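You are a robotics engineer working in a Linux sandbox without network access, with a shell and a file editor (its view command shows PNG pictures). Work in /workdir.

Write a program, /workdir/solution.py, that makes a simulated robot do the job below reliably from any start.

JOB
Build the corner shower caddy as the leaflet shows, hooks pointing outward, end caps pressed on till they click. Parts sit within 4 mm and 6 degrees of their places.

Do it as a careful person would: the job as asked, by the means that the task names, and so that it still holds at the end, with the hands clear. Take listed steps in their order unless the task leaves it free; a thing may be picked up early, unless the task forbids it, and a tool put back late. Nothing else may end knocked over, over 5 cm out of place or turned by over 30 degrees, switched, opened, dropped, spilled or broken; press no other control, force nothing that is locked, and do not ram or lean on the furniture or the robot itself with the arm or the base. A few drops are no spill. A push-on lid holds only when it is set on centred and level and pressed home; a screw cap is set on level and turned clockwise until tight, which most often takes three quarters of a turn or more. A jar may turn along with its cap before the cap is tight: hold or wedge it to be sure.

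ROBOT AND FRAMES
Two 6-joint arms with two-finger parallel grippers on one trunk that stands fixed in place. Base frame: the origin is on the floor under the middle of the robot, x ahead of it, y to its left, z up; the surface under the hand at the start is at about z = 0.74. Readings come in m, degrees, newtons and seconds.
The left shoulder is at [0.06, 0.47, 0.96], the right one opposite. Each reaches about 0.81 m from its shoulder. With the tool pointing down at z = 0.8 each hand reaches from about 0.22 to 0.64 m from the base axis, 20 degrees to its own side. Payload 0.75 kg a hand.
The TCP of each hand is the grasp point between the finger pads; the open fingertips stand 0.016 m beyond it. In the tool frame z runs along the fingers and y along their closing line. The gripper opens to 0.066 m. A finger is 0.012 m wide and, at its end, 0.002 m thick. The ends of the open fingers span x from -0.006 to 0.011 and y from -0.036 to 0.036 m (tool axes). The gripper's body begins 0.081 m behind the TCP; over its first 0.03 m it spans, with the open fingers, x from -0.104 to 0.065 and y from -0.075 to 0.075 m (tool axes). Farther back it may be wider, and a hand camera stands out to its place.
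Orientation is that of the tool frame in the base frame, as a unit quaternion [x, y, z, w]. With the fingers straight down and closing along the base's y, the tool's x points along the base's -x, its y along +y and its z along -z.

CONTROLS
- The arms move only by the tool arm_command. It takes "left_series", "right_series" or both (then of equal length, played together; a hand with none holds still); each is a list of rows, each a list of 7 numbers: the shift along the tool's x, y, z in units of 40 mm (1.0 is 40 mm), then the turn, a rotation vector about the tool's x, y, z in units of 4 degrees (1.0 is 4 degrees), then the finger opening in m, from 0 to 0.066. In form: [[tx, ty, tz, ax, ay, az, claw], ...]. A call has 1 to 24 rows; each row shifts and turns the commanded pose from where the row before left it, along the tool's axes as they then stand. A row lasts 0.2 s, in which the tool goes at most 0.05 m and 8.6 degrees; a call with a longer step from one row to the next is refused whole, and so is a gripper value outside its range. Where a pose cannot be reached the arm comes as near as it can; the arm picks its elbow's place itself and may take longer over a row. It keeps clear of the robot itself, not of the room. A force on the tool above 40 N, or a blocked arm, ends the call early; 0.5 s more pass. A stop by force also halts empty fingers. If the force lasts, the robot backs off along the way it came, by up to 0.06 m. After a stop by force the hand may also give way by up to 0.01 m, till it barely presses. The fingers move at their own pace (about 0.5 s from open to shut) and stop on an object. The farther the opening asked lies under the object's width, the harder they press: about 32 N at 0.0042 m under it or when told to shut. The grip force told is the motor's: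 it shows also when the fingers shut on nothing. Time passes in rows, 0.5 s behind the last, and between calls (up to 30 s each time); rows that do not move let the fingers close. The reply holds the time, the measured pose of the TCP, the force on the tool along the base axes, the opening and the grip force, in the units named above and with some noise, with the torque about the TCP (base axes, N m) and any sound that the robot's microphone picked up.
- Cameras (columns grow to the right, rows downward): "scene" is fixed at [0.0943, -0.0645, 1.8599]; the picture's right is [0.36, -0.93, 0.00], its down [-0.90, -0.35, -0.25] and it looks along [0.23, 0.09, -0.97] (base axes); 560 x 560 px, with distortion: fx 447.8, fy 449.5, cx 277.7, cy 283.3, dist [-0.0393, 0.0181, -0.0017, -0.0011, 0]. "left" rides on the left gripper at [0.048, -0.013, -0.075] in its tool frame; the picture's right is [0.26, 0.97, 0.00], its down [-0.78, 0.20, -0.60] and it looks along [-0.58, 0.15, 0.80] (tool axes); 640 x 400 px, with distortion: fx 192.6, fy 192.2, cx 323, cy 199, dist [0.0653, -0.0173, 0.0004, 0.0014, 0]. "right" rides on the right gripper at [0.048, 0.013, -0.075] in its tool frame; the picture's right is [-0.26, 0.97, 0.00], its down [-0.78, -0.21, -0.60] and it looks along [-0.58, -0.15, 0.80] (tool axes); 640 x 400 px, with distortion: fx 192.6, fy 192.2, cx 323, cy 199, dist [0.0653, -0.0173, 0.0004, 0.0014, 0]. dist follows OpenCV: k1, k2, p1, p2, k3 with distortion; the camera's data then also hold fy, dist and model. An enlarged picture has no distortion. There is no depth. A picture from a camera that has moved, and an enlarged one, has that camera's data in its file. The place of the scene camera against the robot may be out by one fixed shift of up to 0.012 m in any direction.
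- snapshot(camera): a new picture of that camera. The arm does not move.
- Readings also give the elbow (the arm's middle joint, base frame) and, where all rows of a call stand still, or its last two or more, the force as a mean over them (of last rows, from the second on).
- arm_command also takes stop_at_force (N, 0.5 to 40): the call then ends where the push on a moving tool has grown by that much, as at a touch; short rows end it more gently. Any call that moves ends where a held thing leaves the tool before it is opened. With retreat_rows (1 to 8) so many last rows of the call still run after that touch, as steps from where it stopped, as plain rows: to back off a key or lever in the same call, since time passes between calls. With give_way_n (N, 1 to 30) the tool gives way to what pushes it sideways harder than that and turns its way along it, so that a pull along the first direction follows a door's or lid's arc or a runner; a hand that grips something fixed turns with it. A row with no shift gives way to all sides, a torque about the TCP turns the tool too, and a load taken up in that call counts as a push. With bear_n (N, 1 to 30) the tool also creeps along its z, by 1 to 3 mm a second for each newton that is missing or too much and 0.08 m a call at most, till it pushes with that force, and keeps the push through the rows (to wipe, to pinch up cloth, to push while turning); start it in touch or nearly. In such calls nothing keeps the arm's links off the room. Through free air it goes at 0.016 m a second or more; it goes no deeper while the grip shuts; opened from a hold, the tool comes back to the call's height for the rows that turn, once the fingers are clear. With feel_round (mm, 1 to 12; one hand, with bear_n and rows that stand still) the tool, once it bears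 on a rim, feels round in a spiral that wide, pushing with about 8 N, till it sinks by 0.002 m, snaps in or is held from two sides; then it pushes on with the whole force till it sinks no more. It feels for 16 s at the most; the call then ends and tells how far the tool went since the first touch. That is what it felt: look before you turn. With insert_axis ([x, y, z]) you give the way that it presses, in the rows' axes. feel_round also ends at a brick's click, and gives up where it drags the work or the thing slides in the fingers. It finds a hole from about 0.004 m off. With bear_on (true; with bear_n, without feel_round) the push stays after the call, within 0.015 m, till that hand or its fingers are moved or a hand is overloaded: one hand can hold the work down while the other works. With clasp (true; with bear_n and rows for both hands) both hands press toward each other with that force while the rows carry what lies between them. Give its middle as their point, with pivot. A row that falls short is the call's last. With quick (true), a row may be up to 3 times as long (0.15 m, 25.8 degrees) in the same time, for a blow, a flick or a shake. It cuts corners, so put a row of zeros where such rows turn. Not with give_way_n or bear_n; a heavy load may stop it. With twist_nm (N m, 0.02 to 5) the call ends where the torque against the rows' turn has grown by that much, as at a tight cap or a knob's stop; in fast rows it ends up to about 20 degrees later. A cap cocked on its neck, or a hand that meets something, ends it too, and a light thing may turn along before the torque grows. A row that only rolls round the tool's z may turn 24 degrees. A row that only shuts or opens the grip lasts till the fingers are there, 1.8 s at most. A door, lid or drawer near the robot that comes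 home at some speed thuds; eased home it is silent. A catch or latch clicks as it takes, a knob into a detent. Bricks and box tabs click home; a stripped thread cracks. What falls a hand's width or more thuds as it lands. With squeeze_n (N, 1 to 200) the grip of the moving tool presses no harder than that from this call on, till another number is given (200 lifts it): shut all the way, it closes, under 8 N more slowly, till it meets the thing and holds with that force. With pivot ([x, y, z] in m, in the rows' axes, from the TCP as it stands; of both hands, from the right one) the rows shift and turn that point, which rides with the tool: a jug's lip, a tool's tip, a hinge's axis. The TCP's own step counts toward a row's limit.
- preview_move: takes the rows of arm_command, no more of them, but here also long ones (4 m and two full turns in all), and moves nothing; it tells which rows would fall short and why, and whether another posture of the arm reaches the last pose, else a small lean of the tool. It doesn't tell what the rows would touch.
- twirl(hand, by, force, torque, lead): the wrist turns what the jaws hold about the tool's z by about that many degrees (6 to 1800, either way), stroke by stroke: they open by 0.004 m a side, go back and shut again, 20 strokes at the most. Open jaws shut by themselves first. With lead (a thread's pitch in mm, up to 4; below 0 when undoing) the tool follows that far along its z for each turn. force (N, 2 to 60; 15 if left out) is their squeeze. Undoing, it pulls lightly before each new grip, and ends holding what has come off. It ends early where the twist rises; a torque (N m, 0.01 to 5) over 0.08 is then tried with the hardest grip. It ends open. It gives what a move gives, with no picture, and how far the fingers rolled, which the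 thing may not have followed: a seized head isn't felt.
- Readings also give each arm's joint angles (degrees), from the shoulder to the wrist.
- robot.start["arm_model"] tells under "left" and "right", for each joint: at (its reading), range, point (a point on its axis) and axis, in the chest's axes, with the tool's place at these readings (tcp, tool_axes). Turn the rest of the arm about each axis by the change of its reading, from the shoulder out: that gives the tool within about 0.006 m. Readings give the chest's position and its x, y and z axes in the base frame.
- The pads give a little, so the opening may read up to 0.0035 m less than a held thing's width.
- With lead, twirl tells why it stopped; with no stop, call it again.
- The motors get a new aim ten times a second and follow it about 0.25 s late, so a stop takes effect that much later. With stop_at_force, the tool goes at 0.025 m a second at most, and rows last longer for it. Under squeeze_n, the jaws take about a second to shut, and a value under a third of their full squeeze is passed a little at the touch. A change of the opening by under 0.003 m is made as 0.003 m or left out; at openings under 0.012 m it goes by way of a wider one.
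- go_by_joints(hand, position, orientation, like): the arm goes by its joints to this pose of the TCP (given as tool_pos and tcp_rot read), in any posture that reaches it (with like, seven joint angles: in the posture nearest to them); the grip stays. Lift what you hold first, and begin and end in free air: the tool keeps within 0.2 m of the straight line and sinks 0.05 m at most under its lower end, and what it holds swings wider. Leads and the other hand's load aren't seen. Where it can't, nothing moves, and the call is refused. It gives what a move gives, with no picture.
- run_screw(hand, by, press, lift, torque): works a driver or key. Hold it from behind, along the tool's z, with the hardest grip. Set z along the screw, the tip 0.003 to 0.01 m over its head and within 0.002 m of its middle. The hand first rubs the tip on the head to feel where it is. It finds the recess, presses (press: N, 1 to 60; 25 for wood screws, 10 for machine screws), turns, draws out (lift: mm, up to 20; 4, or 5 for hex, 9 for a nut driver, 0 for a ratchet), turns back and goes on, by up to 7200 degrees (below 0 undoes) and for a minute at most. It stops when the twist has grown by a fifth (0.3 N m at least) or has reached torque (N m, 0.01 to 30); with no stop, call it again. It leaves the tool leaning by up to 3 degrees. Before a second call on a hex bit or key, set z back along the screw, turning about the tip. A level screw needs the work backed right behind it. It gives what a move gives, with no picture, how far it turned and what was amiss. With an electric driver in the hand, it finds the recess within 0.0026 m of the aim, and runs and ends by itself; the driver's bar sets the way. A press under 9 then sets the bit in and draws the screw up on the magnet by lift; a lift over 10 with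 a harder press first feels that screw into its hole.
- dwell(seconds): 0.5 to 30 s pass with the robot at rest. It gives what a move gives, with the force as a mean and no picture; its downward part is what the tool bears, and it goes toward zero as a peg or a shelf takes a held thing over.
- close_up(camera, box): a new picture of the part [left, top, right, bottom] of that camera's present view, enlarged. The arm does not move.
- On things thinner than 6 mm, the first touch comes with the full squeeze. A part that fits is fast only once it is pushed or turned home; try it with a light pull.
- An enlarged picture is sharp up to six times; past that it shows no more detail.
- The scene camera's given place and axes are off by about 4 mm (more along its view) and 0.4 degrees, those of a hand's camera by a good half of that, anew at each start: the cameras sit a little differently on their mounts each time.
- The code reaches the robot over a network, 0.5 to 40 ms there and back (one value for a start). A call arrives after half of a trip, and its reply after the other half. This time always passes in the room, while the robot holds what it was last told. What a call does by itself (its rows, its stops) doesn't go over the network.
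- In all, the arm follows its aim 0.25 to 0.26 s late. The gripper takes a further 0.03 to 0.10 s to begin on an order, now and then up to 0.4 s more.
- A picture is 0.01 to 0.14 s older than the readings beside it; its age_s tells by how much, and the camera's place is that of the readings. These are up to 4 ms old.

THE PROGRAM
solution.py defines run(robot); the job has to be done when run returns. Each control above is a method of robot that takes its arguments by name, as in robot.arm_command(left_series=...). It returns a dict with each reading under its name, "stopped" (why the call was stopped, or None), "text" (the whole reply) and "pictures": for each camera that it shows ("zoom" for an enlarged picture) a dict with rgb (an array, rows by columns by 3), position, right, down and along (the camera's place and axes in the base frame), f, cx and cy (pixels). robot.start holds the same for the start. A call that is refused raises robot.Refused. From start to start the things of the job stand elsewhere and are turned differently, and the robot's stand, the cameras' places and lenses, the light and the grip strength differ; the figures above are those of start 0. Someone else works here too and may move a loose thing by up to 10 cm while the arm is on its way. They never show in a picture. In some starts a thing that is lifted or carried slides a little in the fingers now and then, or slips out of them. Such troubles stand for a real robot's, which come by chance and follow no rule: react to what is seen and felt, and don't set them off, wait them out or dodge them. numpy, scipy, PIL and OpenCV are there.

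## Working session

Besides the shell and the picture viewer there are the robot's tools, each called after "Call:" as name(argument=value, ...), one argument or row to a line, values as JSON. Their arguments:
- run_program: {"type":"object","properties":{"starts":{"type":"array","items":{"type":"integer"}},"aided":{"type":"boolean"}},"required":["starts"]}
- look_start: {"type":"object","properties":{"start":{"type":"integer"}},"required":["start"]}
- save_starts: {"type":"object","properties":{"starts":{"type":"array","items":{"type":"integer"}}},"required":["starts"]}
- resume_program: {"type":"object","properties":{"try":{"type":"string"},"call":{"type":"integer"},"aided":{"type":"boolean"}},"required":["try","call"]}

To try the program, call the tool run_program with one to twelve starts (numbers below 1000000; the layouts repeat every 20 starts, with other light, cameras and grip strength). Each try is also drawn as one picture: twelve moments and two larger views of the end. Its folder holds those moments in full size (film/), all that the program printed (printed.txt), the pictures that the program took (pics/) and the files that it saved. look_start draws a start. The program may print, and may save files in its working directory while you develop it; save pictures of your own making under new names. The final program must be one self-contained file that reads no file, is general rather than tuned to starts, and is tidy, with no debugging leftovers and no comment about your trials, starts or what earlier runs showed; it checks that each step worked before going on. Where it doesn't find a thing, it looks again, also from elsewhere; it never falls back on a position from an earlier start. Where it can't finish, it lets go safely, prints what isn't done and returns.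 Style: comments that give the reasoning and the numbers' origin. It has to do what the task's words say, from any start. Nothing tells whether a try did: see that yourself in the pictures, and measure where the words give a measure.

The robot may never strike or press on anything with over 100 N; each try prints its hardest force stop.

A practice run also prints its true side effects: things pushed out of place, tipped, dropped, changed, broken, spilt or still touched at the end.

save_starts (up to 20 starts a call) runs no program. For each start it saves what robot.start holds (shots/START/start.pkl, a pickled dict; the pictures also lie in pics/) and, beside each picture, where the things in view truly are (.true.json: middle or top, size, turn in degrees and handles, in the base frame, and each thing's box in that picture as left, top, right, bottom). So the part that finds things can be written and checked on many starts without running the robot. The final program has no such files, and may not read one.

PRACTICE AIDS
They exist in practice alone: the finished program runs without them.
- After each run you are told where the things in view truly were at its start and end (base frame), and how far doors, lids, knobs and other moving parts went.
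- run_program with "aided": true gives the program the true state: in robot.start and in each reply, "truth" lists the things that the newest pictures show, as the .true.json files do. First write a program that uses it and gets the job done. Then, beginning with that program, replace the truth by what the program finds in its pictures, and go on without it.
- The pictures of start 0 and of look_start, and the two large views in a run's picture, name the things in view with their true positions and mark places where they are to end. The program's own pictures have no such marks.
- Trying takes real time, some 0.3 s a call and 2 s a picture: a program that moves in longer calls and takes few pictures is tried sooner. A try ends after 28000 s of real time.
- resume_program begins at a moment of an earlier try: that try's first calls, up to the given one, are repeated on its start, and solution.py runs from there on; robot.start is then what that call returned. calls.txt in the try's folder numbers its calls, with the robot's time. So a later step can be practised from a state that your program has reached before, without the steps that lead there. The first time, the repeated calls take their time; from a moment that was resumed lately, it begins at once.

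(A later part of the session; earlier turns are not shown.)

View /tmp/m.jpg

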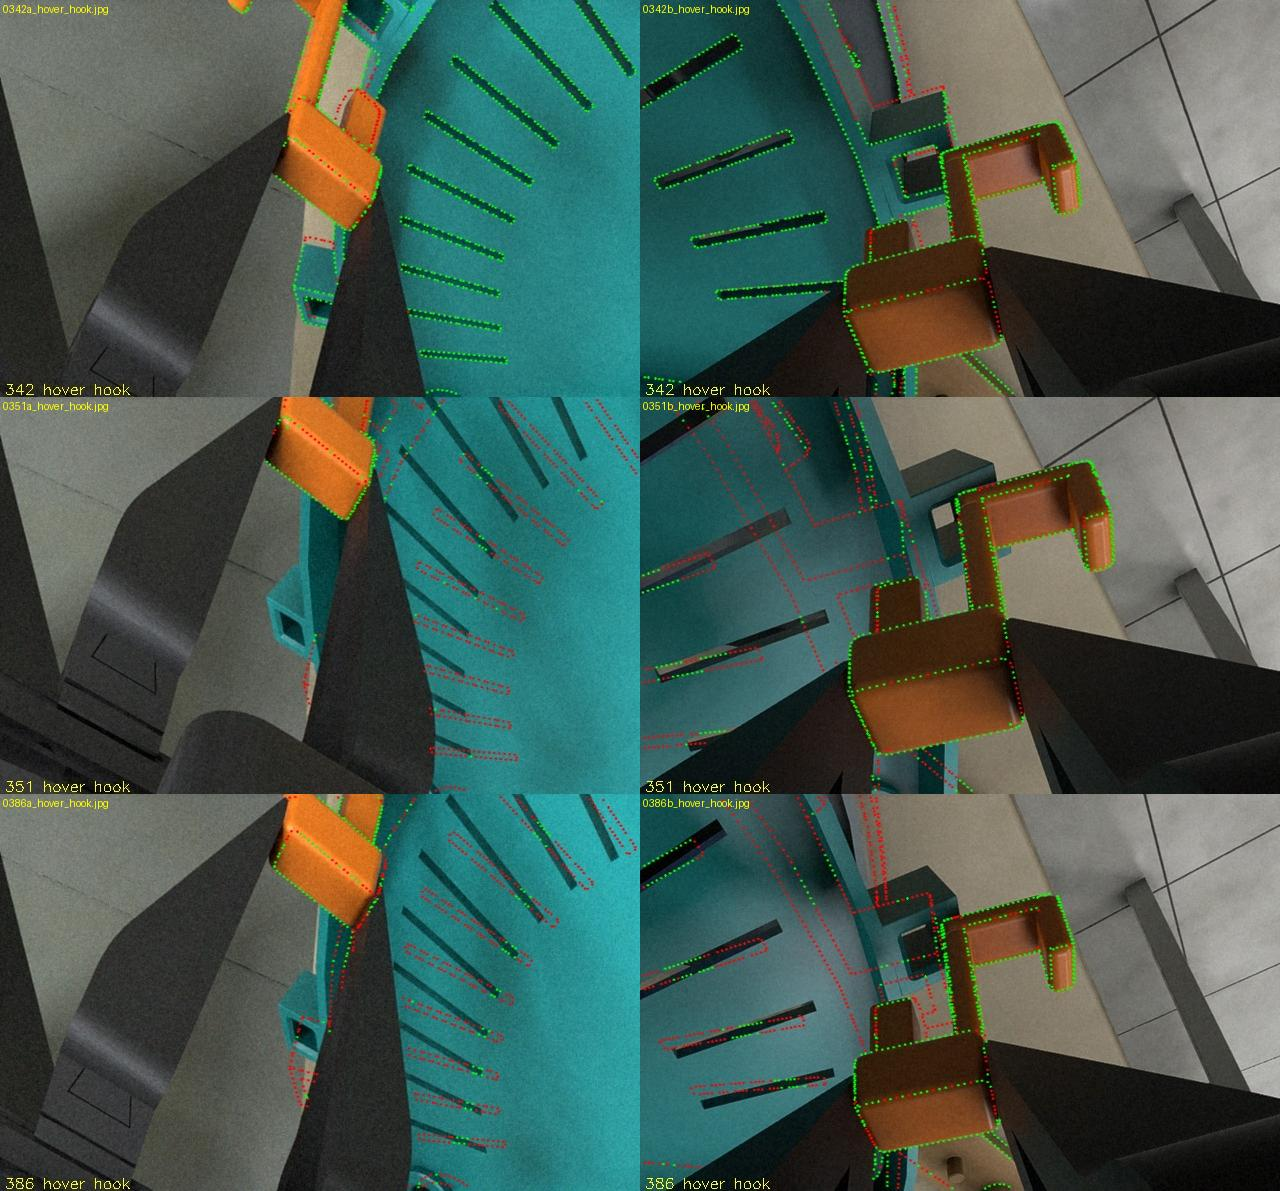

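```bash
cd /workdir && cat > dev/seq.py <<'EOF'
import os,sys
os.environ['OMP_NUM_THREADS']='1'
sys.path.insert(0,'/workdir/dev')
import harness,numpy as np,glob
m=harness.load()
run=glob.glob('/workdir/runs/'+sys.argv[1]+'*')[0];C=harness.calls(run)
class F: start=harness.pickle.load(open('/workdir/shots/0/start.pkl','rb'))
b=m.Bench(F)
for rng in sys.argv[2:]:
    a,z=map(int,rng.split('-'));ref=None
    for n,name,kw,r in C:
        if a<=n<=z and name=='arm_command':
            side=list(kw)[0].split('_')[0];arm=getattr(b,side);arm.read(r)
            print(n,side[0],len(kw[side+'_series']),arm.q,arm.hand.anchor[:3,3]*1000,r[side+'_wrist_force'],round(arm.width,1))
    print()
EOF
python3 dev/seq.py 013 179-186 211-230 250-257 118-127 286-292
```

```text
180 l 6 [-47.85  49.37  53.88  -1.84  57.21  -6.75] [475.6   2.8 853.3] [1.1, -0.6, 3.8] 18.5
181 l 6 [-47.96  49.13  53.78  -1.64  57.49  -6.8 ] [475.1   2.4 856.2] [0.6, -0.5, 4.2] 18.5
182 l 6 [-47.9   49.11  54.01  -2.26  57.18  -6.23] [474.3   1.6 855.4] [0.3, -2.1, 3.4] 18.5
183 l 6 [-48.11  49.14  54.03  -1.74  57.29  -7.06] [473.4   1.5 854.8] [1.0, -0.5, 3.4] 18.5
184 l 6 [-48.07  49.12  54.1   -1.7   57.63  -7.04] [472.8   2.9 854.1] [-1.7, 1.1, 3.3] 18.5
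185 l 6 [-47.91  49.47  53.28  -1.84  57.7   -6.68] [475.7   1.7 855.4] [0.3, -0.9, 3.0] 18.5
186 l 6 [-47.94  49.41  53.4   -1.68  57.7   -6.92] [475.5   2.1 855.3] [1.4, -0.6, 3.6] 18.5

212 l 6 [-47.19  27.11  92.73  -6.1   50.88  10.65] [375.9 104.8 854.3] [1.2, -1.5, 3.1] 18.8
213 l 6 [-47.29  26.76  93.43  -6.31  50.6   10.85] [373.1 105.8 853.9] [0.0, 0.7, 3.7] 18.8
214 l 6 [-47.22  26.99  92.97  -5.89  50.94  10.76] [375.1 106.1 854. ] [-0.8, 1.2, 2.9] 18.8
215 l 6 [-47.14  27.18  92.73  -6.12  51.17  10.84] [375.3 105.8 853.5] [0.1, 1.1, 2.8] 18.8
216 l 6 [-47.21  26.95  93.02  -6.03  50.89  10.84] [374.8 105.9 854.1] [0.4, -0.8, 3.8] 18.8
217 l 6 [-47.06  26.82  93.33  -6.49  50.62  11.07] [374.5 106.4 853.9] [2.0, -1.5, 3.4] 18.8
218 l 6 [-47.15  26.87  93.02  -6.7   51.17  11.02] [373.4 105.5 854.8] [0.8, -1.2, 4.1] 18.8
221 l 6 [-47.35  26.96  93.04  -5.87  50.8   11.03] [374.4 105.3 854. ] [1.6, -0.8, 3.9] 18.8
224 l 1 [-47.38  27.36  93.    -6.19  50.75  11.56] [373.4 104.8 850.9] [1.8, -1.5, 3.7] 18.8
225 l 1 [-47.24  27.41  93.3   -6.16  50.19  11.62] [374.4 105.7 849.3] [1.9, -0.5, 6.0] 18.8
226 l 1 [-47.2   27.99  93.27  -6.3   49.87  11.78] [374.6 105.6 844.8] [0.7, 0.2, 3.1] 18.8
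227 l 1 [-47.2   28.31  93.45  -6.3   49.26  11.77] [374.9 105.5 841.5] [0.4, 0.4, 3.3] 18.8
228 l 1 [-47.18  28.52  93.77  -6.36  48.73  11.93] [374.6 106.  838.4] [1.5, -0.9, 4.0] 18.8
229 l 1 [-47.2   28.79  93.89  -6.4   48.35  11.97] [374.5 105.9 835.8] [1.1, 1.0, 5.3] 18.8
230 l 1 [-47.18  28.88  93.79  -6.46  48.11  12.04] [375.4 105.  835.7] [0.2, 0.7, 9.2] 18.8

251 l 6 [-60.89  47.01  59.96  -0.3   43.21  -5.64] [373.8 -95.  860.2] [0.6, -1.3, 3.4] 18.5
252 l 6 [-60.89  46.88  61.26  -1.01  41.88  -5.07] [371.5 -94.3 855.2] [-0.1, -0.7, 3.7] 18.5
253 l 6 [-60.84  47.51  59.83  -1.14  43.49  -4.96] [372.  -94.7 855. ] [-0.4, 2.4, 2.8] 18.5
254 l 6 [-60.89  46.94  60.95  -1.12  42.63  -4.91] [370.8 -93.6 855.3] [0.8, -1.3, 3.4] 18.5
255 l 6 [-60.83  47.3   60.24  -1.43  42.87  -4.68] [371.7 -95.3 855.7] [0.4, -1.0, 3.2] 18.5
256 l 6 [-60.89  47.31  60.33  -1.29  42.76  -5.08] [371.3 -95.4 855.1] [-0.4, -0.2, 3.2] 18.5
257 l 6 [-60.91  47.16  60.6   -1.03  42.5   -5.08] [371.6 -95.  855.4] [0.4, -1.0, 2.9] 18.5

119 r 6 [ 30.93  61.16  46.34  12.01  47.16 -22.6 ] [ 614.  -102.6  784.9] [-1.3, -1.2, 2.9] 17.9
120 r 6 [ 30.82  61.38  46.36  13.78  47.11 -24.19] [ 612.2 -100.   783.3] [3.0, 1.6, 3.0] 17.9
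121 r 6 [ 31.18  61.04  47.01  13.07  46.85 -23.62] [609.7 -98.9 782.9] [2.3, 2.1, 2.9] 17.9
122 r 6 [ 31.07  61.21  47.29  13.33  47.04 -23.2 ] [ 607.9 -100.5  779. ] [-14.8, -9.1, 3.5] 17.9
123 r 6 [ 31.17  60.78  47.35  13.27  46.23 -23.28] [610.7 -98.2 784.8] [-3.0, -2.5, 3.9] 17.9
124 r 6 [ 31.12  61.67  45.57  13.04  47.5  -23.3 ] [612.3 -97.8 784. ] [-2.0, -1.5, 3.3] 17.9
125 r 6 [ 31.08  60.94  47.39  13.5   46.39 -23.43] [609.9 -99.1 782.5] [-8.7, -4.4, 4.4] 17.9
126 r 4 [ 31.12  62.98  46.57  13.59  45.57 -23.71] [609.7 -99.  765.4] [-14.4, -9.1, 3.6] 17.9
127 r 1 [ 31.07  63.82  45.74  13.83  45.7  -24.03] [610.4 -98.5 761. ] [-15.3, -9.1, 4.9] 17.9

287 l 6 [-46.46  31.69  76.02  -1.57  53.05  -5.37] [442.5  61.1 904.3] [0.3, -0.8, 2.9] 2.5
288 l 6 [-46.24  31.64  76.86  -3.08  52.14  -4.14] [440.4  60.5 900.8] [0.4, -0.7, 1.6] 2.5
289 l 6 [-46.51  31.87  76.21  -2.78  52.75  -4.47] [439.7  58.6 901.8] [1.0, -0.3, 3.8] 2.5
290 l 6 [-46.09  31.66  76.27  -3.39  52.72  -4.13] [441.5  60.2 903.6] [0.8, -1.6, 3.5] 2.5
291 l 6 [-46.49  31.98  76.08  -2.86  52.72  -4.67] [440.1  58.1 901.5] [-0.2, -1.0, 4.7] 2.5
292 l 6 [-46.26  31.85  76.3   -3.2   52.8   -4.28] [440.2  59.8 901.4] [0.6, -1.5, 3.2] 2.5
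```

```bash
cd /workdir && sed -i "s/r\[side+'_wrist_force'\],/r[side+'_wrist_force'],r[side+'_wrist_torque'],/" dev/seq.py && python3 dev/seq.py 013 116-135; python3 - <<'EOF'
import sys;sys.path.insert(0,'/workdir/dev')
import harness,numpy as np
for n,name,kw,r in harness.calls('/workdir/runs/013_start3'):
    if name=='arm_command':
        s=list(kw)[0].split('_')[0]
        if np.linalg.norm(r[s+'_wrist_force'])>9 and not 116<n<136: print(n,s,r[s+'_wrist_force'],r[s+'_wrist_torque'])
EOF
ls runs/013_start3/film
```

```text
116 l 16 [-20.04  -1.42 122.54 -60.34  48.56  92.82] [376.  216.3 974.6] [0.8, 0.8, 4.2] [0.04, 0.15, -0.25] 0.0
117 r 14 [ 30.88  59.69  46.1   11.69  49.82 -22.51] [ 611.5 -104.2  799.5] [-12.6, -7.2, 2.8] [-0.17, 0.16, 0.04] 17.9
119 r 6 [ 30.93  61.16  46.34  12.01  47.16 -22.6 ] [ 614.  -102.6  784.9] [-1.3, -1.2, 2.9] [-0.16, 0.19, 0.03] 17.9
120 r 6 [ 30.82  61.38  46.36  13.78  47.11 -24.19] [ 612.2 -100.   783.3] [3.0, 1.6, 3.0] [-0.19, 0.15, 0.1] 17.9
121 r 6 [ 31.18  61.04  47.01  13.07  46.85 -23.62] [609.7 -98.9 782.9] [2.3, 2.1, 2.9] [-0.16, 0.18, 0.08] 17.9
122 r 6 [ 31.07  61.21  47.29  13.33  47.04 -23.2 ] [ 607.9 -100.5  779. ] [-14.8, -9.1, 3.5] [0.0, 0.24, 0.05] 17.9
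123 r 6 [ 31.17  60.78  47.35  13.27  46.23 -23.28] [610.7 -98.2 784.8] [-3.0, -2.5, 3.9] [-0.18, 0.17, 0.04] 17.9
124 r 6 [ 31.12  61.67  45.57  13.04  47.5  -23.3 ] [612.3 -97.8 784. ] [-2.0, -1.5, 3.3] [-0.16, 0.16, 0.07] 17.9
125 r 6 [ 31.08  60.94  47.39  13.5   46.39 -23.43] [609.9 -99.1 782.5] [-8.7, -4.4, 4.4] [-0.09, 0.15, 0.02] 17.9
126 r 4 [ 31.12  62.98  46.57  13.59  45.57 -23.71] [609.7 -99.  765.4] [-14.4, -9.1, 3.6] [-0.14, 0.09, 0.06] 17.9
127 r 1 [ 31.07  63.82  45.74  13.83  45.7  -24.03] [610.4 -98.5 761. ] [-15.3, -9.1, 4.9] [-0.11, 0.07, 0.05] 17.9
128 r 2 [ 31.06  63.68  46.25  14.17  44.55 -24.61] [611.8 -97.6 761.2] [-7.7, -5.6, 6.6] [0.15, -0.33, -0.03] 2.8
129 r 24 [44.35 42.78 89.63  0.2  20.13  1.83] [461.  -77.6 760.2] [11.3, 8.0, -9.2] [-0.12, 0.17, -0.12] 2.8
130 r 3 [46.19 41.81 91.58 -3.82 19.38  7.51] [446.6 -73.4 760.3] [11.2, 7.4, -9.9] [-0.17, 0.14, -0.14] 2.8
131 r 3 [46.8  41.75 91.44 -3.88 20.01  6.92] [442.  -70.  760.7] [-1.9, -5.8, 0.1] [0.08, -0.01, -0.13] 2.8
132 r 3 [46.99 41.89 91.15 -3.76 20.24  7.15] [441.1 -68.1 760.6] [-6.9, -10.2, 3.2] [0.24, -0.11, -0.02] 2.8
133 r 3 [47.19 42.07 90.87 -3.93 20.07  7.35] [441.  -65.6 760.6] [-5.3, -6.8, 3.3] [-0.35, 0.15, 0.11] 2.8
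134 r 2 [47.29 41.93 91.28 -4.89 19.58  8.3 ] [440.6 -66.1 760.6] [8.3, 9.3, -10.4] [0.13, -0.19, 0.09] 2.8
135 r 2 [47.16 41.94 91.24 -3.04 19.65  6.52] [439.9 -65.6 760.5] [1.5, 1.7, 0.4] [-0.16, 0.08, 0.02] 9.5

50 right [5.3, 3.1, -7.1] [0.05, -0.3, 0.07]
61 right [10.3, -2.9, -3.6] [-0.01, 0.19, 0.05]
68 right [-5.2, 2.1, 9.7] [-0.02, 0.34, 0.06]
80 right [-5.8, -8.5, 5.2] [0.06, -0.14, 0.08]
82 right [12.1, -2.0, -3.9] [-0.03, 0.24, 0.07]
89 right [10.2, -1.1, -7.0] [-0.1, -0.15, 0.04]
104 left [10.8, 1.0, -0.6] [0.03, 0.27, -0.01]
111 left [-5.7, 0.2, 11.3] [-0.23, 0.48, -0.11]
136 right [8.0, 9.0, -6.7] [0.12, -0.19, 0.04]
148 left [-10.0, 9.3, -2.6] [-0.06, -0.23, 0.03]
159 left [-5.2, 7.8, 7.2] [0.02, 0.0, -0.09]
160 left [9.4, -12.9, -5.9] [-0.22, -0.14, 0.1]
161 left [9.6, -13.2, -5.7] [-0.13, 0.01, 0.11]
197 left [-7.4, 8.1, -1.3] [-0.26, -0.12, -0.02]
230 left [0.2, 0.7, 9.2] [0.34, 0.19, -0.02]
232 left [8.2, -8.8, -4.2] [0.24, 0.12, -0.07]
247 left [-9.4, 10.3, -2.5] [-0.12, -0.04, 0.01]
268 left [5.7, -12.3, -2.9] [0.21, 0.2, 0.03]
283 left [1.7, 0.0, -9.6] [0.0, -0.35, 0.12]
339 right [-10.2, -14.4, -3.1] [0.24, -0.02, 0.03]
340 right [9.0, 17.9, 1.3] [-0.13, 0.19, 0.01]
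343 right [-6.3, -7.8, 6.5] [-0.03, 0.08, 0.03]
344 right [1.6, 9.5, 12.4] [-0.12, 0.31, 0.03]
345 right [-1.1, 3.5, 12.1] [-0.22, 0.17, 0.02]
346 right [-0.9, 1.4, 13.5] [-0.25, 0.14, 0.07]
347 right [-6.4, -8.4, 10.7] [0.11, 0.12, 0.05]
348 right [-1.7, 1.6, 12.8] [-0.21, 0.45, -0.01]
349 right [-7.9, -6.8, 8.3] [0.0, 0.16, -0.04]
352 right [0.0, 7.5, 12.9] [-0.25, 0.38, 0.02]
353 right [-8.1, -7.6, 8.8] [0.26, 0.2, -0.01]
354 right [-1.0, 7.6, 13.6] [-0.26, 0.36, 0.01]
355 right [-3.5, 1.2, 12.6] [-0.22, 0.35, 0.05]
356 right [-2.0, 3.4, 13.8] [-0.18, 0.52, -0.03]
359 right [-1.6, 3.7, 12.6] [-0.19, 0.43, -0.03]
362 right [-0.8, 6.5, 14.2] [-0.29, 0.31, 0.02]
363 right [-1.6, 4.0, 13.0] [-0.3, 0.36, 0.07]
364 right [-2.4, 2.7, 13.4] [-0.27, 0.28, 0.02]
365 right [-2.2, 3.8, 13.6] [-0.23, 0.48, -0.01]
366 right [-1.4, 3.6, 12.5] [-0.31, 0.3, 0.07]
367 right [-0.9, 3.4, 13.6] [-0.28, 0.3, 0.02]
368 right [-1.9, 1.8, 12.3] [-0.26, 0.3, 0.0]
371 right [-0.8, 4.3, 13.5] [-0.25, 0.38, 0.03]
372 right [-0.7, 5.5, 13.0] [-0.22, 0.44, 0.0]
373 right [-2.8, 1.7, 12.9] [-0.24, 0.44, 0.03]
374 right [-1.8, 1.1, 13.5] [-0.23, 0.45, 0.03]
375 right [-0.9, 6.4, 13.0] [-0.22, 0.25, 0.05]
376 right [-0.9, 4.9, 13.2] [-0.22, 0.38, 0.02]
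379 right [-2.0, 1.4, 12.2] [-0.25, 0.37, 0.01]
380 right [-2.1, 0.5, 12.5] [-0.25, 0.37, 0.02]
381 right [-1.5, 1.7, 12.7] [-0.15, 0.22, 0.03]
384 right [-1.1, 0.5, 13.7] [-0.15, 0.42, 0.02]
387 right [-1.0, 2.9, 13.8] [-0.23, 0.34, 0.08]
389 right [-0.5, 2.5, 8.8] [-0.14, 0.24, 0.0]
00_0s.png
01_26s.png
02_61s.png
03_86s.png
04_110s.png
05_140s.png
06_191s.png
07_239s.png
08_298s.png
09_370s.png
10_485s.png
11_568s.png
```

```bash
cd /workdir && cat > dev/seq.py <<'EOF'
import os,sys
os.environ['OMP_NUM_THREADS']='1'
sys.path.insert(0,'/workdir/dev')
import harness,numpy as np,glob
m=harness.load()
class F: start=harness.pickle.load(open('/workdir/shots/0/start.pkl','rb'))
def seq(run):
    run=glob.glob('/workdir/runs/'+run+'*')[0];C=harness.calls(run);b=m.Bench(F);out=[]
    for arm in b.arms: arm.read(C[0][3]);arm.sent=arm.hand.anchor
    for n,name,kw,r in C:
        if name=='arm_command':
            side=list(kw)[0].split('_')[0];arm=getattr(b,side);arm.read(r);aims=[]
            for row in kw[side+'_series']:
                arm.sent=arm.sent@m.from_vector(np.r_[np.array(row[:3])*.04,np.array(row[3:6])*4*m.DEG]);aims.append(arm.solve(arm.sent))
            out.append((n,side,np.array(aims),arm.q,arm.hand.anchor,r))
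            if r['stopped']: arm.sent=arm.hand.anchor
    return out
if __name__=='__main__':
  S=seq(sys.argv[1])
  for rng in sys.argv[2:]:
    a,z=map(int,rng.split('-'))
    for n,side,aims,q,T,r in S:
        if a<=n<=z: print(n,side[0],len(aims),'lag',aims[-1]-q,'swing',(aims[-1]-aims[min(1,len(aims)-1)]).round(1),(T[:3,3]*1000).round(1),r['t'])
    print()
EOF
python3 dev/seq.py 013 179-186 211-230 250-257 286-292
```

```text
180 l 6 lag [-0.25 -0.32  1.43 -0.02 -0.99 -0.14] swing [-1.1  2.7  2.  -1.1 -3.  -1.3] [475.6   2.8 853.3] 285.2
181 l 6 lag [-0.23 -0.21  1.46 -0.21 -1.07 -0.08] swing [-1.1  2.7  2.  -1.1 -3.  -1.3] [475.1   2.4 856.2] 286.9
182 l 6 lag [-0.28 -0.11  1.26  0.26 -0.82 -0.61] swing [-1.1  2.7  2.  -1.1 -3.  -1.3] [474.3   1.6 855.4] 288.6
183 l 6 lag [-0.1  -0.06  1.12 -0.   -0.79 -0.09] swing [-1.1  2.7  2.  -1.1 -3.  -1.3] [473.4   1.5 854.8] 290.3
184 l 6 lag [-0.05  0.01  0.94 -0.09 -1.08  0.05] swing [-1.1  2.7  2.  -1.1 -3.  -1.3] [472.8   2.9 854.1] 292.0
185 l 6 lag [-0.15 -0.28  1.61 -0.01 -1.26 -0.16] swing [-1.1  2.7  2.  -1.1 -3.  -1.3] [475.7   1.7 855.4] 293.8
186 l 6 lag [-0.14 -0.33  1.76 -0.17 -1.41  0.05] swing [-1.1  2.7  2.  -1.1 -3.  -1.3] [475.5   2.1 855.3] 295.5

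212 l 6 lag [-0.26  0.07  0.96  0.19 -0.54 -0.19] swing [-1.1  3.3  1.6 -1.3 -3.2 -0.8] [375.9 104.8 854.3] 327.7
213 l 6 lag [-0.17  0.28  0.58  0.17 -0.27 -0.14] swing [-1.1  3.3  1.6 -1.3 -3.2 -0.8] [373.1 105.8 853.9] 329.6
214 l 6 lag [-0.17  0.22  0.73 -0.27 -0.39 -0.02] swing [-1.1  3.3  1.6 -1.3 -3.2 -0.8] [375.1 106.1 854. ] 331.3
215 l 6 lag [-0.24  0.02  1.01 -0.31 -0.66 -0.02] swing [-1.1  3.3  1.6 -1.3 -3.2 -0.8] [375.3 105.8 853.5] 333.0
216 l 6 lag [-0.2   0.14  0.87 -0.5  -0.54  0.  ] swing [-1.1  3.3  1.6 -1.3 -3.2 -0.8] [374.8 105.9 854.1] 334.7
217 l 6 lag [-0.34  0.29  0.57 -0.19 -0.27 -0.2 ] swing [-1.1  3.3  1.6 -1.3 -3.2 -0.8] [374.5 106.4 853.9] 336.4
218 l 6 lag [-0.33  0.31  0.74  0.1  -0.7  -0.24] swing [-1.1  3.3  1.6 -1.3 -3.2 -0.8] [373.4 105.5 854.8] 338.1
221 l 6 lag [-0.16  0.21  0.58 -0.45 -0.12 -0.05] swing [-1.1  3.3  1.6 -1.3 -3.2 -0.9] [374.4 105.3 854. ] 340.3
224 l 1 lag [-0.07  0.12  0.84 -0.05 -0.59  0.11] swing [0. 0. 0. 0. 0. 0.] [373.4 104.8 850.9] 341.5
225 l 1 lag [-0.2   0.39  0.7  -0.17 -0.5   0.1 ] swing [0. 0. 0. 0. 0. 0.] [374.4 105.7 849.3] 342.2
226 l 1 lag [-0.25  0.12  0.9  -0.06 -0.65 -0.02] swing [0. 0. 0. 0. 0. 0.] [374.6 105.6 844.8] 342.9
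227 l 1 lag [-0.25  0.12  0.86 -0.09 -0.51  0.03] swing [0. 0. 0. 0. 0. 0.] [374.9 105.5 841.5] 343.6
228 l 1 lag [-0.27  0.22  0.69 -0.06 -0.44 -0.08] swing [0. 0. 0. 0. 0. 0.] [374.6 106.  838.4] 344.4
229 l 1 lag [-0.25  0.28  0.71 -0.06 -0.51 -0.07] swing [0. 0. 0. 0. 0. 0.] [374.5 105.9 835.8] 345.1
230 l 1 lag [-0.27  0.52  0.95 -0.02 -0.74 -0.1 ] swing [0. 0. 0. 0. 0. 0.] [375.4 105.  835.7] 345.8

251 l 6 lag [-0.08  0.09  0.94 -0.19 -0.97 -0.19] swing [-1.1  3.   1.6 -1.1 -2.8 -1.3] [373.8 -95.  860.2] 382.4
252 l 6 lag [-0.07  0.38  0.18 -0.38 -0.1  -0.05] swing [-1.1  3.   1.6 -1.1 -2.8 -1.3] [371.5 -94.3 855.2] 384.1
253 l 6 lag [-0.13 -0.01  1.   -0.39 -1.02 -0.05] swing [-1.1  3.   1.6 -1.1 -2.8 -1.3] [372.  -94.7 855. ] 385.9
254 l 6 lag [-0.1   0.35  0.28 -0.44 -0.61 -0.09] swing [-1.1  3.   1.6 -1.1 -2.8 -1.3] [370.8 -93.6 855.3] 387.6
255 l 6 lag [-0.16  0.11  0.77 -0.16 -0.79 -0.33] swing [-1.1  3.   1.6 -1.1 -2.8 -1.3] [371.7 -95.3 855.7] 389.3
256 l 6 lag [-0.13  0.03  0.82 -0.18 -0.75 -0.05] swing [-1.1  3.   1.6 -1.1 -2.8 -1.3] [371.3 -95.4 855.1] 391.0
257 l 6 lag [-0.11  0.11  0.63 -0.4  -0.5   0.02] swing [-1.1  3.   1.6 -1.1 -2.8 -1.3] [371.6 -95.  855.4] 392.7

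287 l 6 lag [ 0.01  0.26  0.15 -0.31 -0.25 -0.09] swing [-1.1  2.8  2.2 -1.2 -3.2 -1.2] [442.5  61.1 904.3] 431.2
288 l 6 lag [-0.14  0.46 -0.36 -0.16  0.32 -0.31] swing [-1.1  2.8  2.2 -1.2 -3.2 -1.2] [440.4  60.5 900.8] 433.0
289 l 6 lag [ 0.01  0.39 -0.13 -0.35  0.16 -0.16] swing [-1.1  2.8  2.2 -1.2 -3.2 -1.2] [439.7  58.6 901.8] 434.7
290 l 6 lag [-0.34  0.58 -0.11  0.16  0.16 -0.43] swing [-1.1  2.8  2.2 -1.2 -3.2 -1.2] [441.5  60.2 903.6] 436.4
291 l 6 lag [-0.08  0.35  0.12 -0.14  0.15 -0.  ] swing [-1.1  2.8  2.2 -1.2 -3.2 -1.2] [440.1  58.1 901.5] 438.1
292 l 6 lag [-0.26  0.4   0.03  0.16  0.06 -0.23] swing [-1.1  2.8  2.2 -1.2 -3.2 -1.2] [440.2  59.8 901.4] 439.8
```

```bash
cd /workdir && sed -n '181,183p' runs/013_start3/calls.txt | cut -c1-400; cat > /tmp/a.py <<'EOF'
import sys;sys.path.insert(0,'/workdir/dev')
from seq import *
S=seq('013');b=m.Bench(F)
groups=[];prev=None
for n,side,aims,q,T,r in S:
    if len(aims)==6 and n<342 and abs(abs(aims[-1][0]-aims[1][0])-1.1)<.1:
        arm=getattr(b,side);A=arm.frames(aims[-1])[-1];R=m.turn('z',q[0])[:3,:3]
        e=np.r_[(A[:3,3]-T[:3,3])@R*1e3,m.Rotation.from_matrix(A[:3,:3]@T[:3,:3].T).as_rotvec()@R/m.DEG, aims[-1]-q]
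        if prev!=n-1: groups.append([])
        groups[-1].append(e);prev=n
for lag in (1,2,3,4):
    D=np.array([g[i+lag]-g[i] for g in groups for i in range(len(g)-lag)]);print(lag,len(D),D.std(0)/2**.5)
D=np.array([g[i+1]-g[i] for g in groups for i in range(len(g)-1)]);print(np.corrcoef(D.T))
for g in groups: print(len(g),np.mean(g,0))
EOF
python3 /tmp/a.py
```

```text
181 286.9 s arm_command
182 288.6 s arm_command
183 290.3 s arm_command
1 68 [0.72 0.57 0.73 0.11 0.18 0.13 0.08 0.14 0.26 0.16 0.23 0.22]
2 46 [0.89 0.56 0.88 0.13 0.19 0.14 0.07 0.13 0.26 0.18 0.2  0.21]
3 31 [0.83 0.7  0.89 0.15 0.19 0.12 0.09 0.15 0.28 0.2  0.23 0.21]
4 19 [0.53 0.69 0.46 0.16 0.14 0.15 0.09 0.12 0.24 0.21 0.22 0.23]
[[ 1.    0.06  0.5  -0.17 -0.62  0.14  0.07  0.38 -0.6  -0.12 -0.02  0.  ]
 [ 0.06  1.    0.12 -0.02 -0.07 -0.02  0.84 -0.08  0.02 -0.16 -0.02  0.37]
 [ 0.5   0.12  1.   -0.24 -0.61  0.11  0.19 -0.37 -0.14 -0.16 -0.1  -0.03]
 [-0.17 -0.02 -0.24  1.    0.08 -0.2  -0.5  -0.09  0.18  0.9  -0.12 -0.35]
 [-0.62 -0.07 -0.61  0.08  1.   -0.05 -0.06  0.39 -0.18  0.06  0.72  0.  ]
 [ 0.14 -0.02  0.11 -0.2  -0.05  1.   -0.07  0.06 -0.17  0.12  0.07 -0.73]
 [ 0.07  0.84  0.19 -0.5  -0.06 -0.07  1.   -0.06 -0.02 -0.62  0.04  0.62]
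 [ 0.38 -0.08 -0.37 -0.09  0.39  0.06 -0.06  1.   -0.84 -0.09  0.67  0.07]
 [-0.6   0.02 -0.14  0.18 -0.18 -0.17 -0.02 -0.84  1.    0.15 -0.76 -0.01]
 [-0.12 -0.16 -0.16  0.9   0.06  0.12 -0.62 -0.09  0.15  1.   -0.09 -0.68]
 [-0.02 -0.02 -0.1  -0.12  0.72  0.07  0.04  0.67 -0.76 -0.09  1.    0.03]
 [ 0.    0.37 -0.03 -0.35  0.   -0.73  0.62  0.07 -0.01 -0.68  0.03  1.  ]]
4 [-3.31 -0.42 -4.13 -0.    0.41 -0.07 -0.05  0.27  0.54 -0.09 -0.39  0.14]
1 [-3.25 -2.08 -5.02 -0.38  0.39  0.17 -0.1   0.34  0.56 -0.52 -0.51  0.08]
1 [-3.36 -0.4  -4.91  0.03  0.47 -0.26 -0.06  0.35  0.52 -0.03 -0.37  0.27]
3 [-0.41 -5.42 -1.75 -0.75  0.09 -0.19 -0.44  0.23  0.04 -1.34 -0.23  0.81]
3 [-0.39 -0.29 -3.65  0.19 -0.09 -0.23 -0.1   0.22  0.31  0.17 -0.61  0.13]
2 [-2.12 -4.45 -1.58 -0.71  0.19 -0.14 -0.26 -0.05  0.42 -1.01 -0.26  0.56]
4 [-3.27 -1.31 -6.04 -0.1   0.52 -0.02 -0.11  0.4   0.55 -0.07 -0.42 -0.1 ]
3 [ 0.21  3.77 -0.96  0.75 -0.04  0.03  0.19  0.16 -0.02  1.56 -0.2  -1.1 ]
7 [-1.21 -1.27 -3.69 -0.04 -0.04 -0.12 -0.1  -0.05  0.86  0.12 -0.83 -0.21]
2 [-0.63  4.11 -1.22  0.77 -0.05  0.03  0.23  0.07  0.21  1.4  -0.37 -0.88]
2 [-3.46 -2.4  -5.91 -0.13  0.43 -0.27 -0.19  0.17  0.88 -0.22 -0.59  0.25]
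2 [-1.43 -0.71 -5.13  0.4   0.55 -0.09 -0.29  0.5   0.22  0.46 -0.3  -0.36]
2 [-2.46 -1.78 -5.67 -0.07  0.08 -0.   -0.16 -0.23  1.53 -0.04 -1.22 -0.12]
7 [-2.36 -1.91 -5.3  -0.07  0.13  0.   -0.17 -0.19  1.37 -0.03 -1.06 -0.14]
2 [-2.78 -0.44 -5.01  0.38  0.44 -0.04 -0.27  0.25  0.68  0.47 -0.53 -0.41]
7 [-3.51 -2.23 -5.25 -0.09  0.5  -0.03 -0.24  0.19  0.78 -0.11 -0.48 -0.12]
1 [-3.45 -2.5  -4.49 -0.39  0.67  0.13 -0.16  0.21  0.58 -0.45 -0.12 -0.05]
5 [-1.68  1.74 -2.51  0.74  0.11  0.01 -0.08 -0.07  0.38  0.7  -0.48 -0.35]
7 [-1.29 -1.93 -4.92 -0.34  0.13  0.09 -0.11  0.15  0.66 -0.31 -0.68 -0.1 ]
5 [ 0.3   1.71 -1.18  0.71 -0.01 -0.19 -0.05  0.15 -0.13  0.99 -0.11 -0.42]
6 [-0.52 -1.61 -3.77 -0.17  0.47  0.09 -0.13  0.41 -0.05 -0.11  0.1  -0.2 ]
5 [-0.06 -2.2  -3.95 -0.19  0.47  0.12 -0.2   0.51 -0.19 -0.1   0.15 -0.31]
4 [ 0.52 -1.62 -3.19 -0.24  0.23  0.32 -0.13  0.42 -0.14 -0.11 -0.08 -0.44]
6 [ 0.38 -2.49 -2.68 -0.21  0.23  0.14 -0.22  0.37 -0.14 -0.11 -0.03 -0.35]
2 [-3.54 -3.26 -4.26 -0.54  0.5  -0.25 -0.23  0.28  0.59 -0.7  -0.46  0.45]
```

```bash
cd /workdir && cat > solution.py <<'EOF'
import os,sys
os.environ['OMP_NUM_THREADS']=os.environ['OPENBLAS_NUM_THREADS']='1'
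sys.path.insert(0,'/workdir/dev')
import harness,numpy as np
def run(robot):
    m=harness.load();m.dev.open('.');R=harness.Recorder(robot,m.dev);b=m.Bench(R);arm=b.left
    b.right.go([m.aimed((0.34,-0.33,1.03),27,15)])
    T=m.aimed((0.38,0.1,0.93),-50,15);arm.go([T])
    def way(l): return [arm.joints_for(m.shift(z=up)@T)+[a,0,0,a,0,a] for up,a in l]
    base=[(9,.4),(18,.7),(13,.4),(8,.1),(4,0),(0,0)]
    V={'base':base,'zeros':base+[(0,0)]*3,'slow':[(18,.7),(13,.5),(8,.3),(5,.2),(3,.1),(2,.05),(1,0),(.5,0),(0,0)],'big':[(20,.5),(45,1),(30,.7),(15,.3),(0,0)],'fast':[(18,.7),(18,.7),(0,0)],'still':[(0,0)],'noaside':[(u,0) for u,a in base]}
    for k,l in V.items():
        P=[];Q=[]
        for i in range(10):
            arm.follow(way(l));P.append(arm.miss(T,(0,0,0))@m.turn('z',-50)[:3,:3]);Q.append(arm.q)
        m.dev.note(k,np.mean(P,0),np.std(P,0),np.std(Q,0))
    P=[]
    for i in range(8): arm.read(R.dwell(seconds=0.5));P.append(arm.miss(T,(0,0,0)))
    m.dev.note('dwell',np.std(P,0))
    for step in (0.5,2):
        arm.follow(way(base));P=[]
        for i in range(1,13): arm.follow(way([(-i*step,0)]));P.append(arm.miss(m.shift(z=-i*step)@T,(0,0,0))@m.turn('z',-50)[:3,:3])
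        m.dev.note('steps',step,'\n',np.array(P).T.round(1))
EOF
```

```text
(no output)
```

Call:
run_program(
  starts=[3],
)

```text
start 3: the program crashed; ended at 0 s after 1 calls; force stops 0; side effects: none; picture: runs/014_start3/film.png
truly, at the start (base frame, m): caddy base middle [0.573, -0.04, 0.753], turned -87.0 degrees; hook shelf middle [0.569, 0.285, 0.75], turned -84.0 degrees; soap shelf middle [0.585, -0.364, 0.75], turned -86.0 degrees; long leg middle [0.389, 0.417, 0.812], turned -83.0 degrees; short leg middle [0.395, 0.367, 0.797], turned -83.0 degrees; long leg middle [0.406, 0.268, 0.812], turned -83.0 degrees; short leg middle [0.401, 0.318, 0.797], turned -83.0 degrees; long leg middle [0.412, 0.218, 0.812], turned -83.0 degrees; short leg middle [0.418, 0.169, 0.797], turned -83.0 degrees; flannel hook middle [0.41, -0.423, 0.777], turned -107.0 degrees; flannel hook middle [0.392, -0.48, 0.777], turned -107.0 degrees; drip pan middle [0.39, 0.069, 0.751], turned -7.0 degrees; soap pan middle [0.394, -0.018, 0.75], turned 14.0 degrees; drain grid middle [0.362, -0.109, 0.752], turned 0.0 degrees; rose soap middle [0.394, -0.184, 0.75], turned -7.0 degrees; brush pot middle [0.414, -0.302, 0.775], turned -86.0 degrees
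truly, at the end (base frame, m): caddy base middle [0.573, -0.04, 0.753], turned -87.0 degrees; hook shelf middle [0.569, 0.285, 0.75], turned -84.0 degrees; soap shelf middle [0.585, -0.364, 0.75], turned -86.0 degrees; long leg middle [0.389, 0.417, 0.812], turned -83.0 degrees; short leg middle [0.395, 0.367, 0.797], turned -83.0 degrees; long leg middle [0.406, 0.268, 0.812], turned -83.0 degrees; short leg middle [0.401, 0.318, 0.797], turned -83.0 degrees; long leg middle [0.412, 0.218, 0.812], turned -83.0 degrees; short leg middle [0.418, 0.169, 0.797], turned -83.0 degrees; flannel hook middle [0.41, -0.423, 0.777], turned -107.0 degrees; flannel hook middle [0.392, -0.48, 0.777], turned -107.0 degrees; drip pan middle [0.39, 0.069, 0.751], turned -7.0 degrees; soap pan middle [0.394, -0.018, 0.75], turned 14.0 degrees; drain grid middle [0.362, -0.109, 0.752], turned 0.0 degrees; rose soap middle [0.394, -0.184, 0.75], turned -7.0 degrees; brush pot middle [0.414, -0.302, 0.775], turned -86.0 degrees
Traceback (most recent call last):
  File "solution.py", line 7, in run
    b.right.go([m.aimed((0.34,-0.33,1.03),27,15)])
    ~~~~~~~~~~^^^^^^^^^^^^^^^^^^^^^^^^^^^^^^^^^^^^
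  File "/tmp/caddy_2772.py", line 794, in go
    self.follow(np.transpose([np.interp(along, marks, angles) for angles in stops.T]), opening)
    ~~~~~~~~~~~^^^^^^^^^^^^^^^^^^^^^^^^^^^^^^^^^^^^^^^^^^^^^^^^^^^^^^^^^^^^^^^^^^^^^^^^^^^^^^^^
  File "/tmp/caddy_2772.py", line 774, in follow
    self.read(self.robot.arm_command(**{self.side + "_series": rows[first:first + 24]}))
              ~~~~~~~~~~~~~~~~~~~~~~^^^^^^^^^^^^^^^^^^^^^^^^^^^^^^^^^^^^^^^^^^^^^^^^^^^
  File "/workdir/dev/harness.py", line 20, in call
    s.n+=1;t=time.time();r=getattr(s.robot,name)(**kw);s.dev.wait+=time.time()-t;s.keep(name,kw,r)
                           ~~~~~~~~~~~~~~~~~~~~~^^^^^^
Refused: 0.0661 is not a number from 0 to 0.066
```

```bash
cd /workdir && cat runs/014_start3/log.txt
```

```text
(no output)
```

```bash
cd /workdir && sed -i 's/        self.opening = self.width$/        self.opening = WIDE_OPEN/' dev/s4_arm.py && grep -n "self.opening = " dev/s4_arm.py
```

```text
45:        self.opening = WIDE_OPEN
107:        self.opening = self.opening if opening is None else float(np.clip(opening, 0, WIDE_OPEN))
```

Call:
run_program(
  starts=[3],
)

```text
start 3: the program ran to its end; ended at 149 s after 106 calls; force stops 0; side effects: none; picture: runs/015_start3/film.png
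truly, at the start (base frame, m): caddy base middle [0.573, -0.04, 0.753], turned -87.0 degrees; hook shelf middle [0.569, 0.285, 0.75], turned -84.0 degrees; soap shelf middle [0.585, -0.364, 0.75], turned -86.0 degrees; long leg middle [0.389, 0.417, 0.812], turned -83.0 degrees; short leg middle [0.395, 0.367, 0.797], turned -83.0 degrees; long leg middle [0.406, 0.268, 0.812], turned -83.0 degrees; short leg middle [0.401, 0.318, 0.797], turned -83.0 degrees; long leg middle [0.412, 0.218, 0.812], turned -83.0 degrees; short leg middle [0.418, 0.169, 0.797], turned -83.0 degrees; flannel hook middle [0.41, -0.423, 0.777], turned -107.0 degrees; flannel hook middle [0.392, -0.48, 0.777], turned -107.0 degrees; drip pan middle [0.39, 0.069, 0.751], turned -7.0 degrees; soap pan middle [0.394, -0.018, 0.75], turned 14.0 degrees; drain grid middle [0.362, -0.109, 0.752], turned 0.0 degrees; rose soap middle [0.394, -0.184, 0.75], turned -7.0 degrees; brush pot middle [0.414, -0.302, 0.775], turned -86.0 degrees
truly, at the end (base frame, m): caddy base middle [0.573, -0.04, 0.753], turned -87.0 degrees; hook shelf middle [0.569, 0.285, 0.75], turned -84.0 degrees; soap shelf middle [0.585, -0.364, 0.75], turned -86.0 degrees; long leg middle [0.389, 0.417, 0.812], turned -83.0 degrees; short leg middle [0.395, 0.367, 0.797], turned -83.0 degrees; long leg middle [0.406, 0.268, 0.812], turned -83.0 degrees; short leg middle [0.401, 0.318, 0.797], turned -83.0 degrees; long leg middle [0.412, 0.218, 0.812], turned -83.0 degrees; short leg middle [0.418, 0.169, 0.797], turned -83.0 degrees; flannel hook middle [0.41, -0.423, 0.777], turned -107.0 degrees; flannel hook middle [0.392, -0.48, 0.777], turned -107.0 degrees; drip pan middle [0.39, 0.069, 0.751], turned -7.0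 degrees; soap pan middle [0.394, -0.018, 0.75], turned 14.0 degrees; drain grid middle [0.362, -0.109, 0.752], turned 0.0 degrees; rose soap middle [0.394, -0.184, 0.75], turned -7.0 degrees; brush pot middle [0.414, -0.302, 0.775], turned -86.0 degrees
```

```bash
cd /workdir && cat runs/015_start3/log.txt
```

```text
 12   10 base [ 1.26 -0.96 -3.19] [0.97 0.93 0.32] [0.1  0.16 0.29 0.22 0.21 0.3 ]
 22   20 zeros [ 2.73 -1.4  -4.03] [0.54 0.44 0.59] [0.04 0.15 0.22 0.19 0.21 0.17]
 32   30 slow [ 2.87 -1.85 -4.56] [0.36 0.49 0.43] [0.08 0.06 0.1  0.18 0.11 0.21]
 42   36 big [ 2.12 -1.06 -3.13] [0.68 0.71 0.56] [0.12 0.1  0.19 0.2  0.13 0.3 ]
 52   42 fast [ 2.06 -1.36 -2.51] [1.11 0.7  1.02] [0.1  0.21 0.36 0.11 0.31 0.29]
 62   45 still [ 1.42 -0.02 -3.6 ] [0. 0. 0.] [0. 0. 0. 0. 0. 0.]
 72   52 noaside [ 2.82 -1.93 -3.45] [0.66 0.17 0.45] [0.02 0.13 0.17 0.09 0.18 0.11]
 80   56 dwell [0.   0.   0.05]
 93   60 steps 0.5 
 [[ 3.6  3.8  3.8  4.1  4.1  4.4  4.5  3.9  3.9  3.9  3.9  4.4]
 [-1.  -0.9 -0.9 -1.1 -1.1 -1.  -1.3 -1.6 -2.1 -2.1 -2.1 -2.2]
 [-4.5 -4.9 -4.4 -4.9 -4.4 -4.7 -4.3 -5.1 -4.8 -4.4 -4.  -3.9]]
106   65 steps 2 
 [[ 5.   4.5  5.   5.1  4.4  4.6  4.6  5.1  4.9  5.2  4.4  4.5]
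 [-1.3 -1.3 -2.  -2.  -2.  -2.2 -1.9 -2.  -2.1 -2.1 -2.  -1.9]
 [-4.4 -4.1 -3.3 -3.7 -4.1 -4.6 -3.9 -3.8 -4.2 -3.4 -3.9 -3.9]]
```

```bash
cd /workdir && python3 - <<'EOF'
s=open('dev/s4_arm.py').read()
a=s.index('    def settle(');b=s.index('    def slide(')
s=s[:a]+'''    def settle(self, T, point, within=0.5):
        """Bring a point of the tool exactly to its place. Friction lets a joint follow small steps only
        in the way it was going. So come from above, stop short, and creep the rest; after an overshoot, come again."""
        q, inward = self.joints_for(T), -np.sign(self.shoulder[1])
        back = self.joints_for(lifted(T, 12)) - q
        back = np.where(np.abs(back) > 0.7, back, 0.7 * np.array([inward, -1, -1, inward, 1, inward]))
        short = q + 0.22 * np.sign(back)
        for _ in range(5):
            self.follow([short + share * back for share in (0.5, 1, 0.6, 0.3, 0.1, 0)])
            self.trim += np.clip(short - self.q, -3, 3)
            self.follow([q + (short - q) / 3, q])
            miss = self.miss(T, point)
            dev.note('    settle', miss, q - self.q)  #D
            if length(miss[:2]) < within and abs(miss[2]) < 1 + within / 2 and np.abs(q - self.q).max() < 0.6:
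                break

'''+s[b:]
open('dev/s4_arm.py','w').write(s)
s=open('dev/s6_task.py').read()
s=s.replace('''def lifted(T, millimetres):
    return shift(z=millimetres) @ T


''','')
open('dev/s6_task.py','w').write(s)
s=open('dev/s1_geom.py').read()
s=s.replace('''def turn(axis''','''def lifted(T, millimetres):
    return shift(z=millimetres) @ T


def turn(axis''')
open('dev/s1_geom.py','w').write(s)
EOF
cat > solution.py <<'EOF'
import os,sys
os.environ['OMP_NUM_THREADS']=os.environ['OPENBLAS_NUM_THREADS']='1'
sys.path.insert(0,'/workdir/dev')
import harness,numpy as np
def run(robot):
    m=harness.load();m.dev.open('.');R=harness.Recorder(robot,m.dev);b=m.Bench(R);arm=b.left
    b.right.go([m.aimed((0.34,-0.33,1.03),27,15)])
    for p,h,t in [((0.38,0.1,0.93),-50,15),((0.47,0.0,0.95),-50,35),((0.37,-0.1,0.95),-60,40),((0.31,0.05,0.9),-107,10),((0.31,-0.05,0.9),-73,20),((0.5,0.1,0.85),-30,20),((0.5,0.5,0.95),0,10),((0.5,0.5,0.78),0,10),((0.5,0.5,0.78),50,20)]:
        T=m.aimed(p,h,t)
        if p==(0.5,0.5,0.95): arm.go([m.lifted(arm.hand.T,100)])
        arm.go([m.lifted(T,20)])
        for k in range(2):
            T=m.shift(k,-k)@T
            arm.settle(T,(0,0,0));P=[]
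            for z in (2,4):
                arm.follow([arm.joints_for(m.lifted(T,-z+d)) for d in (1.3,.6,0)]);P.append(arm.miss(m.lifted(T,-z),(0,0,0)))
            m.dev.note('DOWN',*P)
EOF
```

```text
(no output)
```

Call:
run_program(
  starts=[3],
  aided=true,
)

```text
start 3: the program ran to its end; ended at 247 s after 183 calls; force stops 0; side effects: none; picture: runs/016_start3/film.png
truly, at the start (base frame, m): caddy base middle [0.573, -0.04, 0.753], turned -87.0 degrees; hook shelf middle [0.569, 0.285, 0.75], turned -84.0 degrees; soap shelf middle [0.585, -0.364, 0.75], turned -86.0 degrees; long leg middle [0.389, 0.417, 0.812], turned -83.0 degrees; short leg middle [0.395, 0.367, 0.797], turned -83.0 degrees; long leg middle [0.406, 0.268, 0.812], turned -83.0 degrees; short leg middle [0.401, 0.318, 0.797], turned -83.0 degrees; long leg middle [0.412, 0.218, 0.812], turned -83.0 degrees; short leg middle [0.418, 0.169, 0.797], turned -83.0 degrees; flannel hook middle [0.41, -0.423, 0.777], turned -107.0 degrees; flannel hook middle [0.392, -0.48, 0.777], turned -107.0 degrees; drip pan middle [0.39, 0.069, 0.751], turned -7.0 degrees; soap pan middle [0.394, -0.018, 0.75], turned 14.0 degrees; drain grid middle [0.362, -0.109, 0.752], turned 0.0 degrees; rose soap middle [0.394, -0.184, 0.75], turned -7.0 degrees; brush pot middle [0.414, -0.302, 0.775], turned -86.0 degrees
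truly, at the end (base frame, m): caddy base middle [0.573, -0.04, 0.753], turned -87.0 degrees; hook shelf middle [0.569, 0.285, 0.75], turned -84.0 degrees; soap shelf middle [0.585, -0.364, 0.75], turned -86.0 degrees; long leg middle [0.389, 0.417, 0.812], turned -83.0 degrees; short leg middle [0.395, 0.367, 0.797], turned -83.0 degrees; long leg middle [0.406, 0.268, 0.812], turned -83.0 degrees; short leg middle [0.401, 0.318, 0.797], turned -83.0 degrees; long leg middle [0.412, 0.218, 0.812], turned -83.0 degrees; short leg middle [0.418, 0.169, 0.797], turned -83.0 degrees; flannel hook middle [0.41, -0.423, 0.777], turned -107.0 degrees; flannel hook middle [0.392, -0.48, 0.777], turned -107.0 degrees; drip pan middle [0.39, 0.069, 0.751], turned -7.0 degrees; soap pan middle [0.394, -0.018, 0.75], turned 14.0 degrees; drain grid middle [0.362, -0.109, 0.752], turned 0.0 degrees; rose soap middle [0.394, -0.184, 0.75], turned -7.0 degrees; brush pot middle [0.414, -0.302, 0.775], turned -86.0 degrees
```

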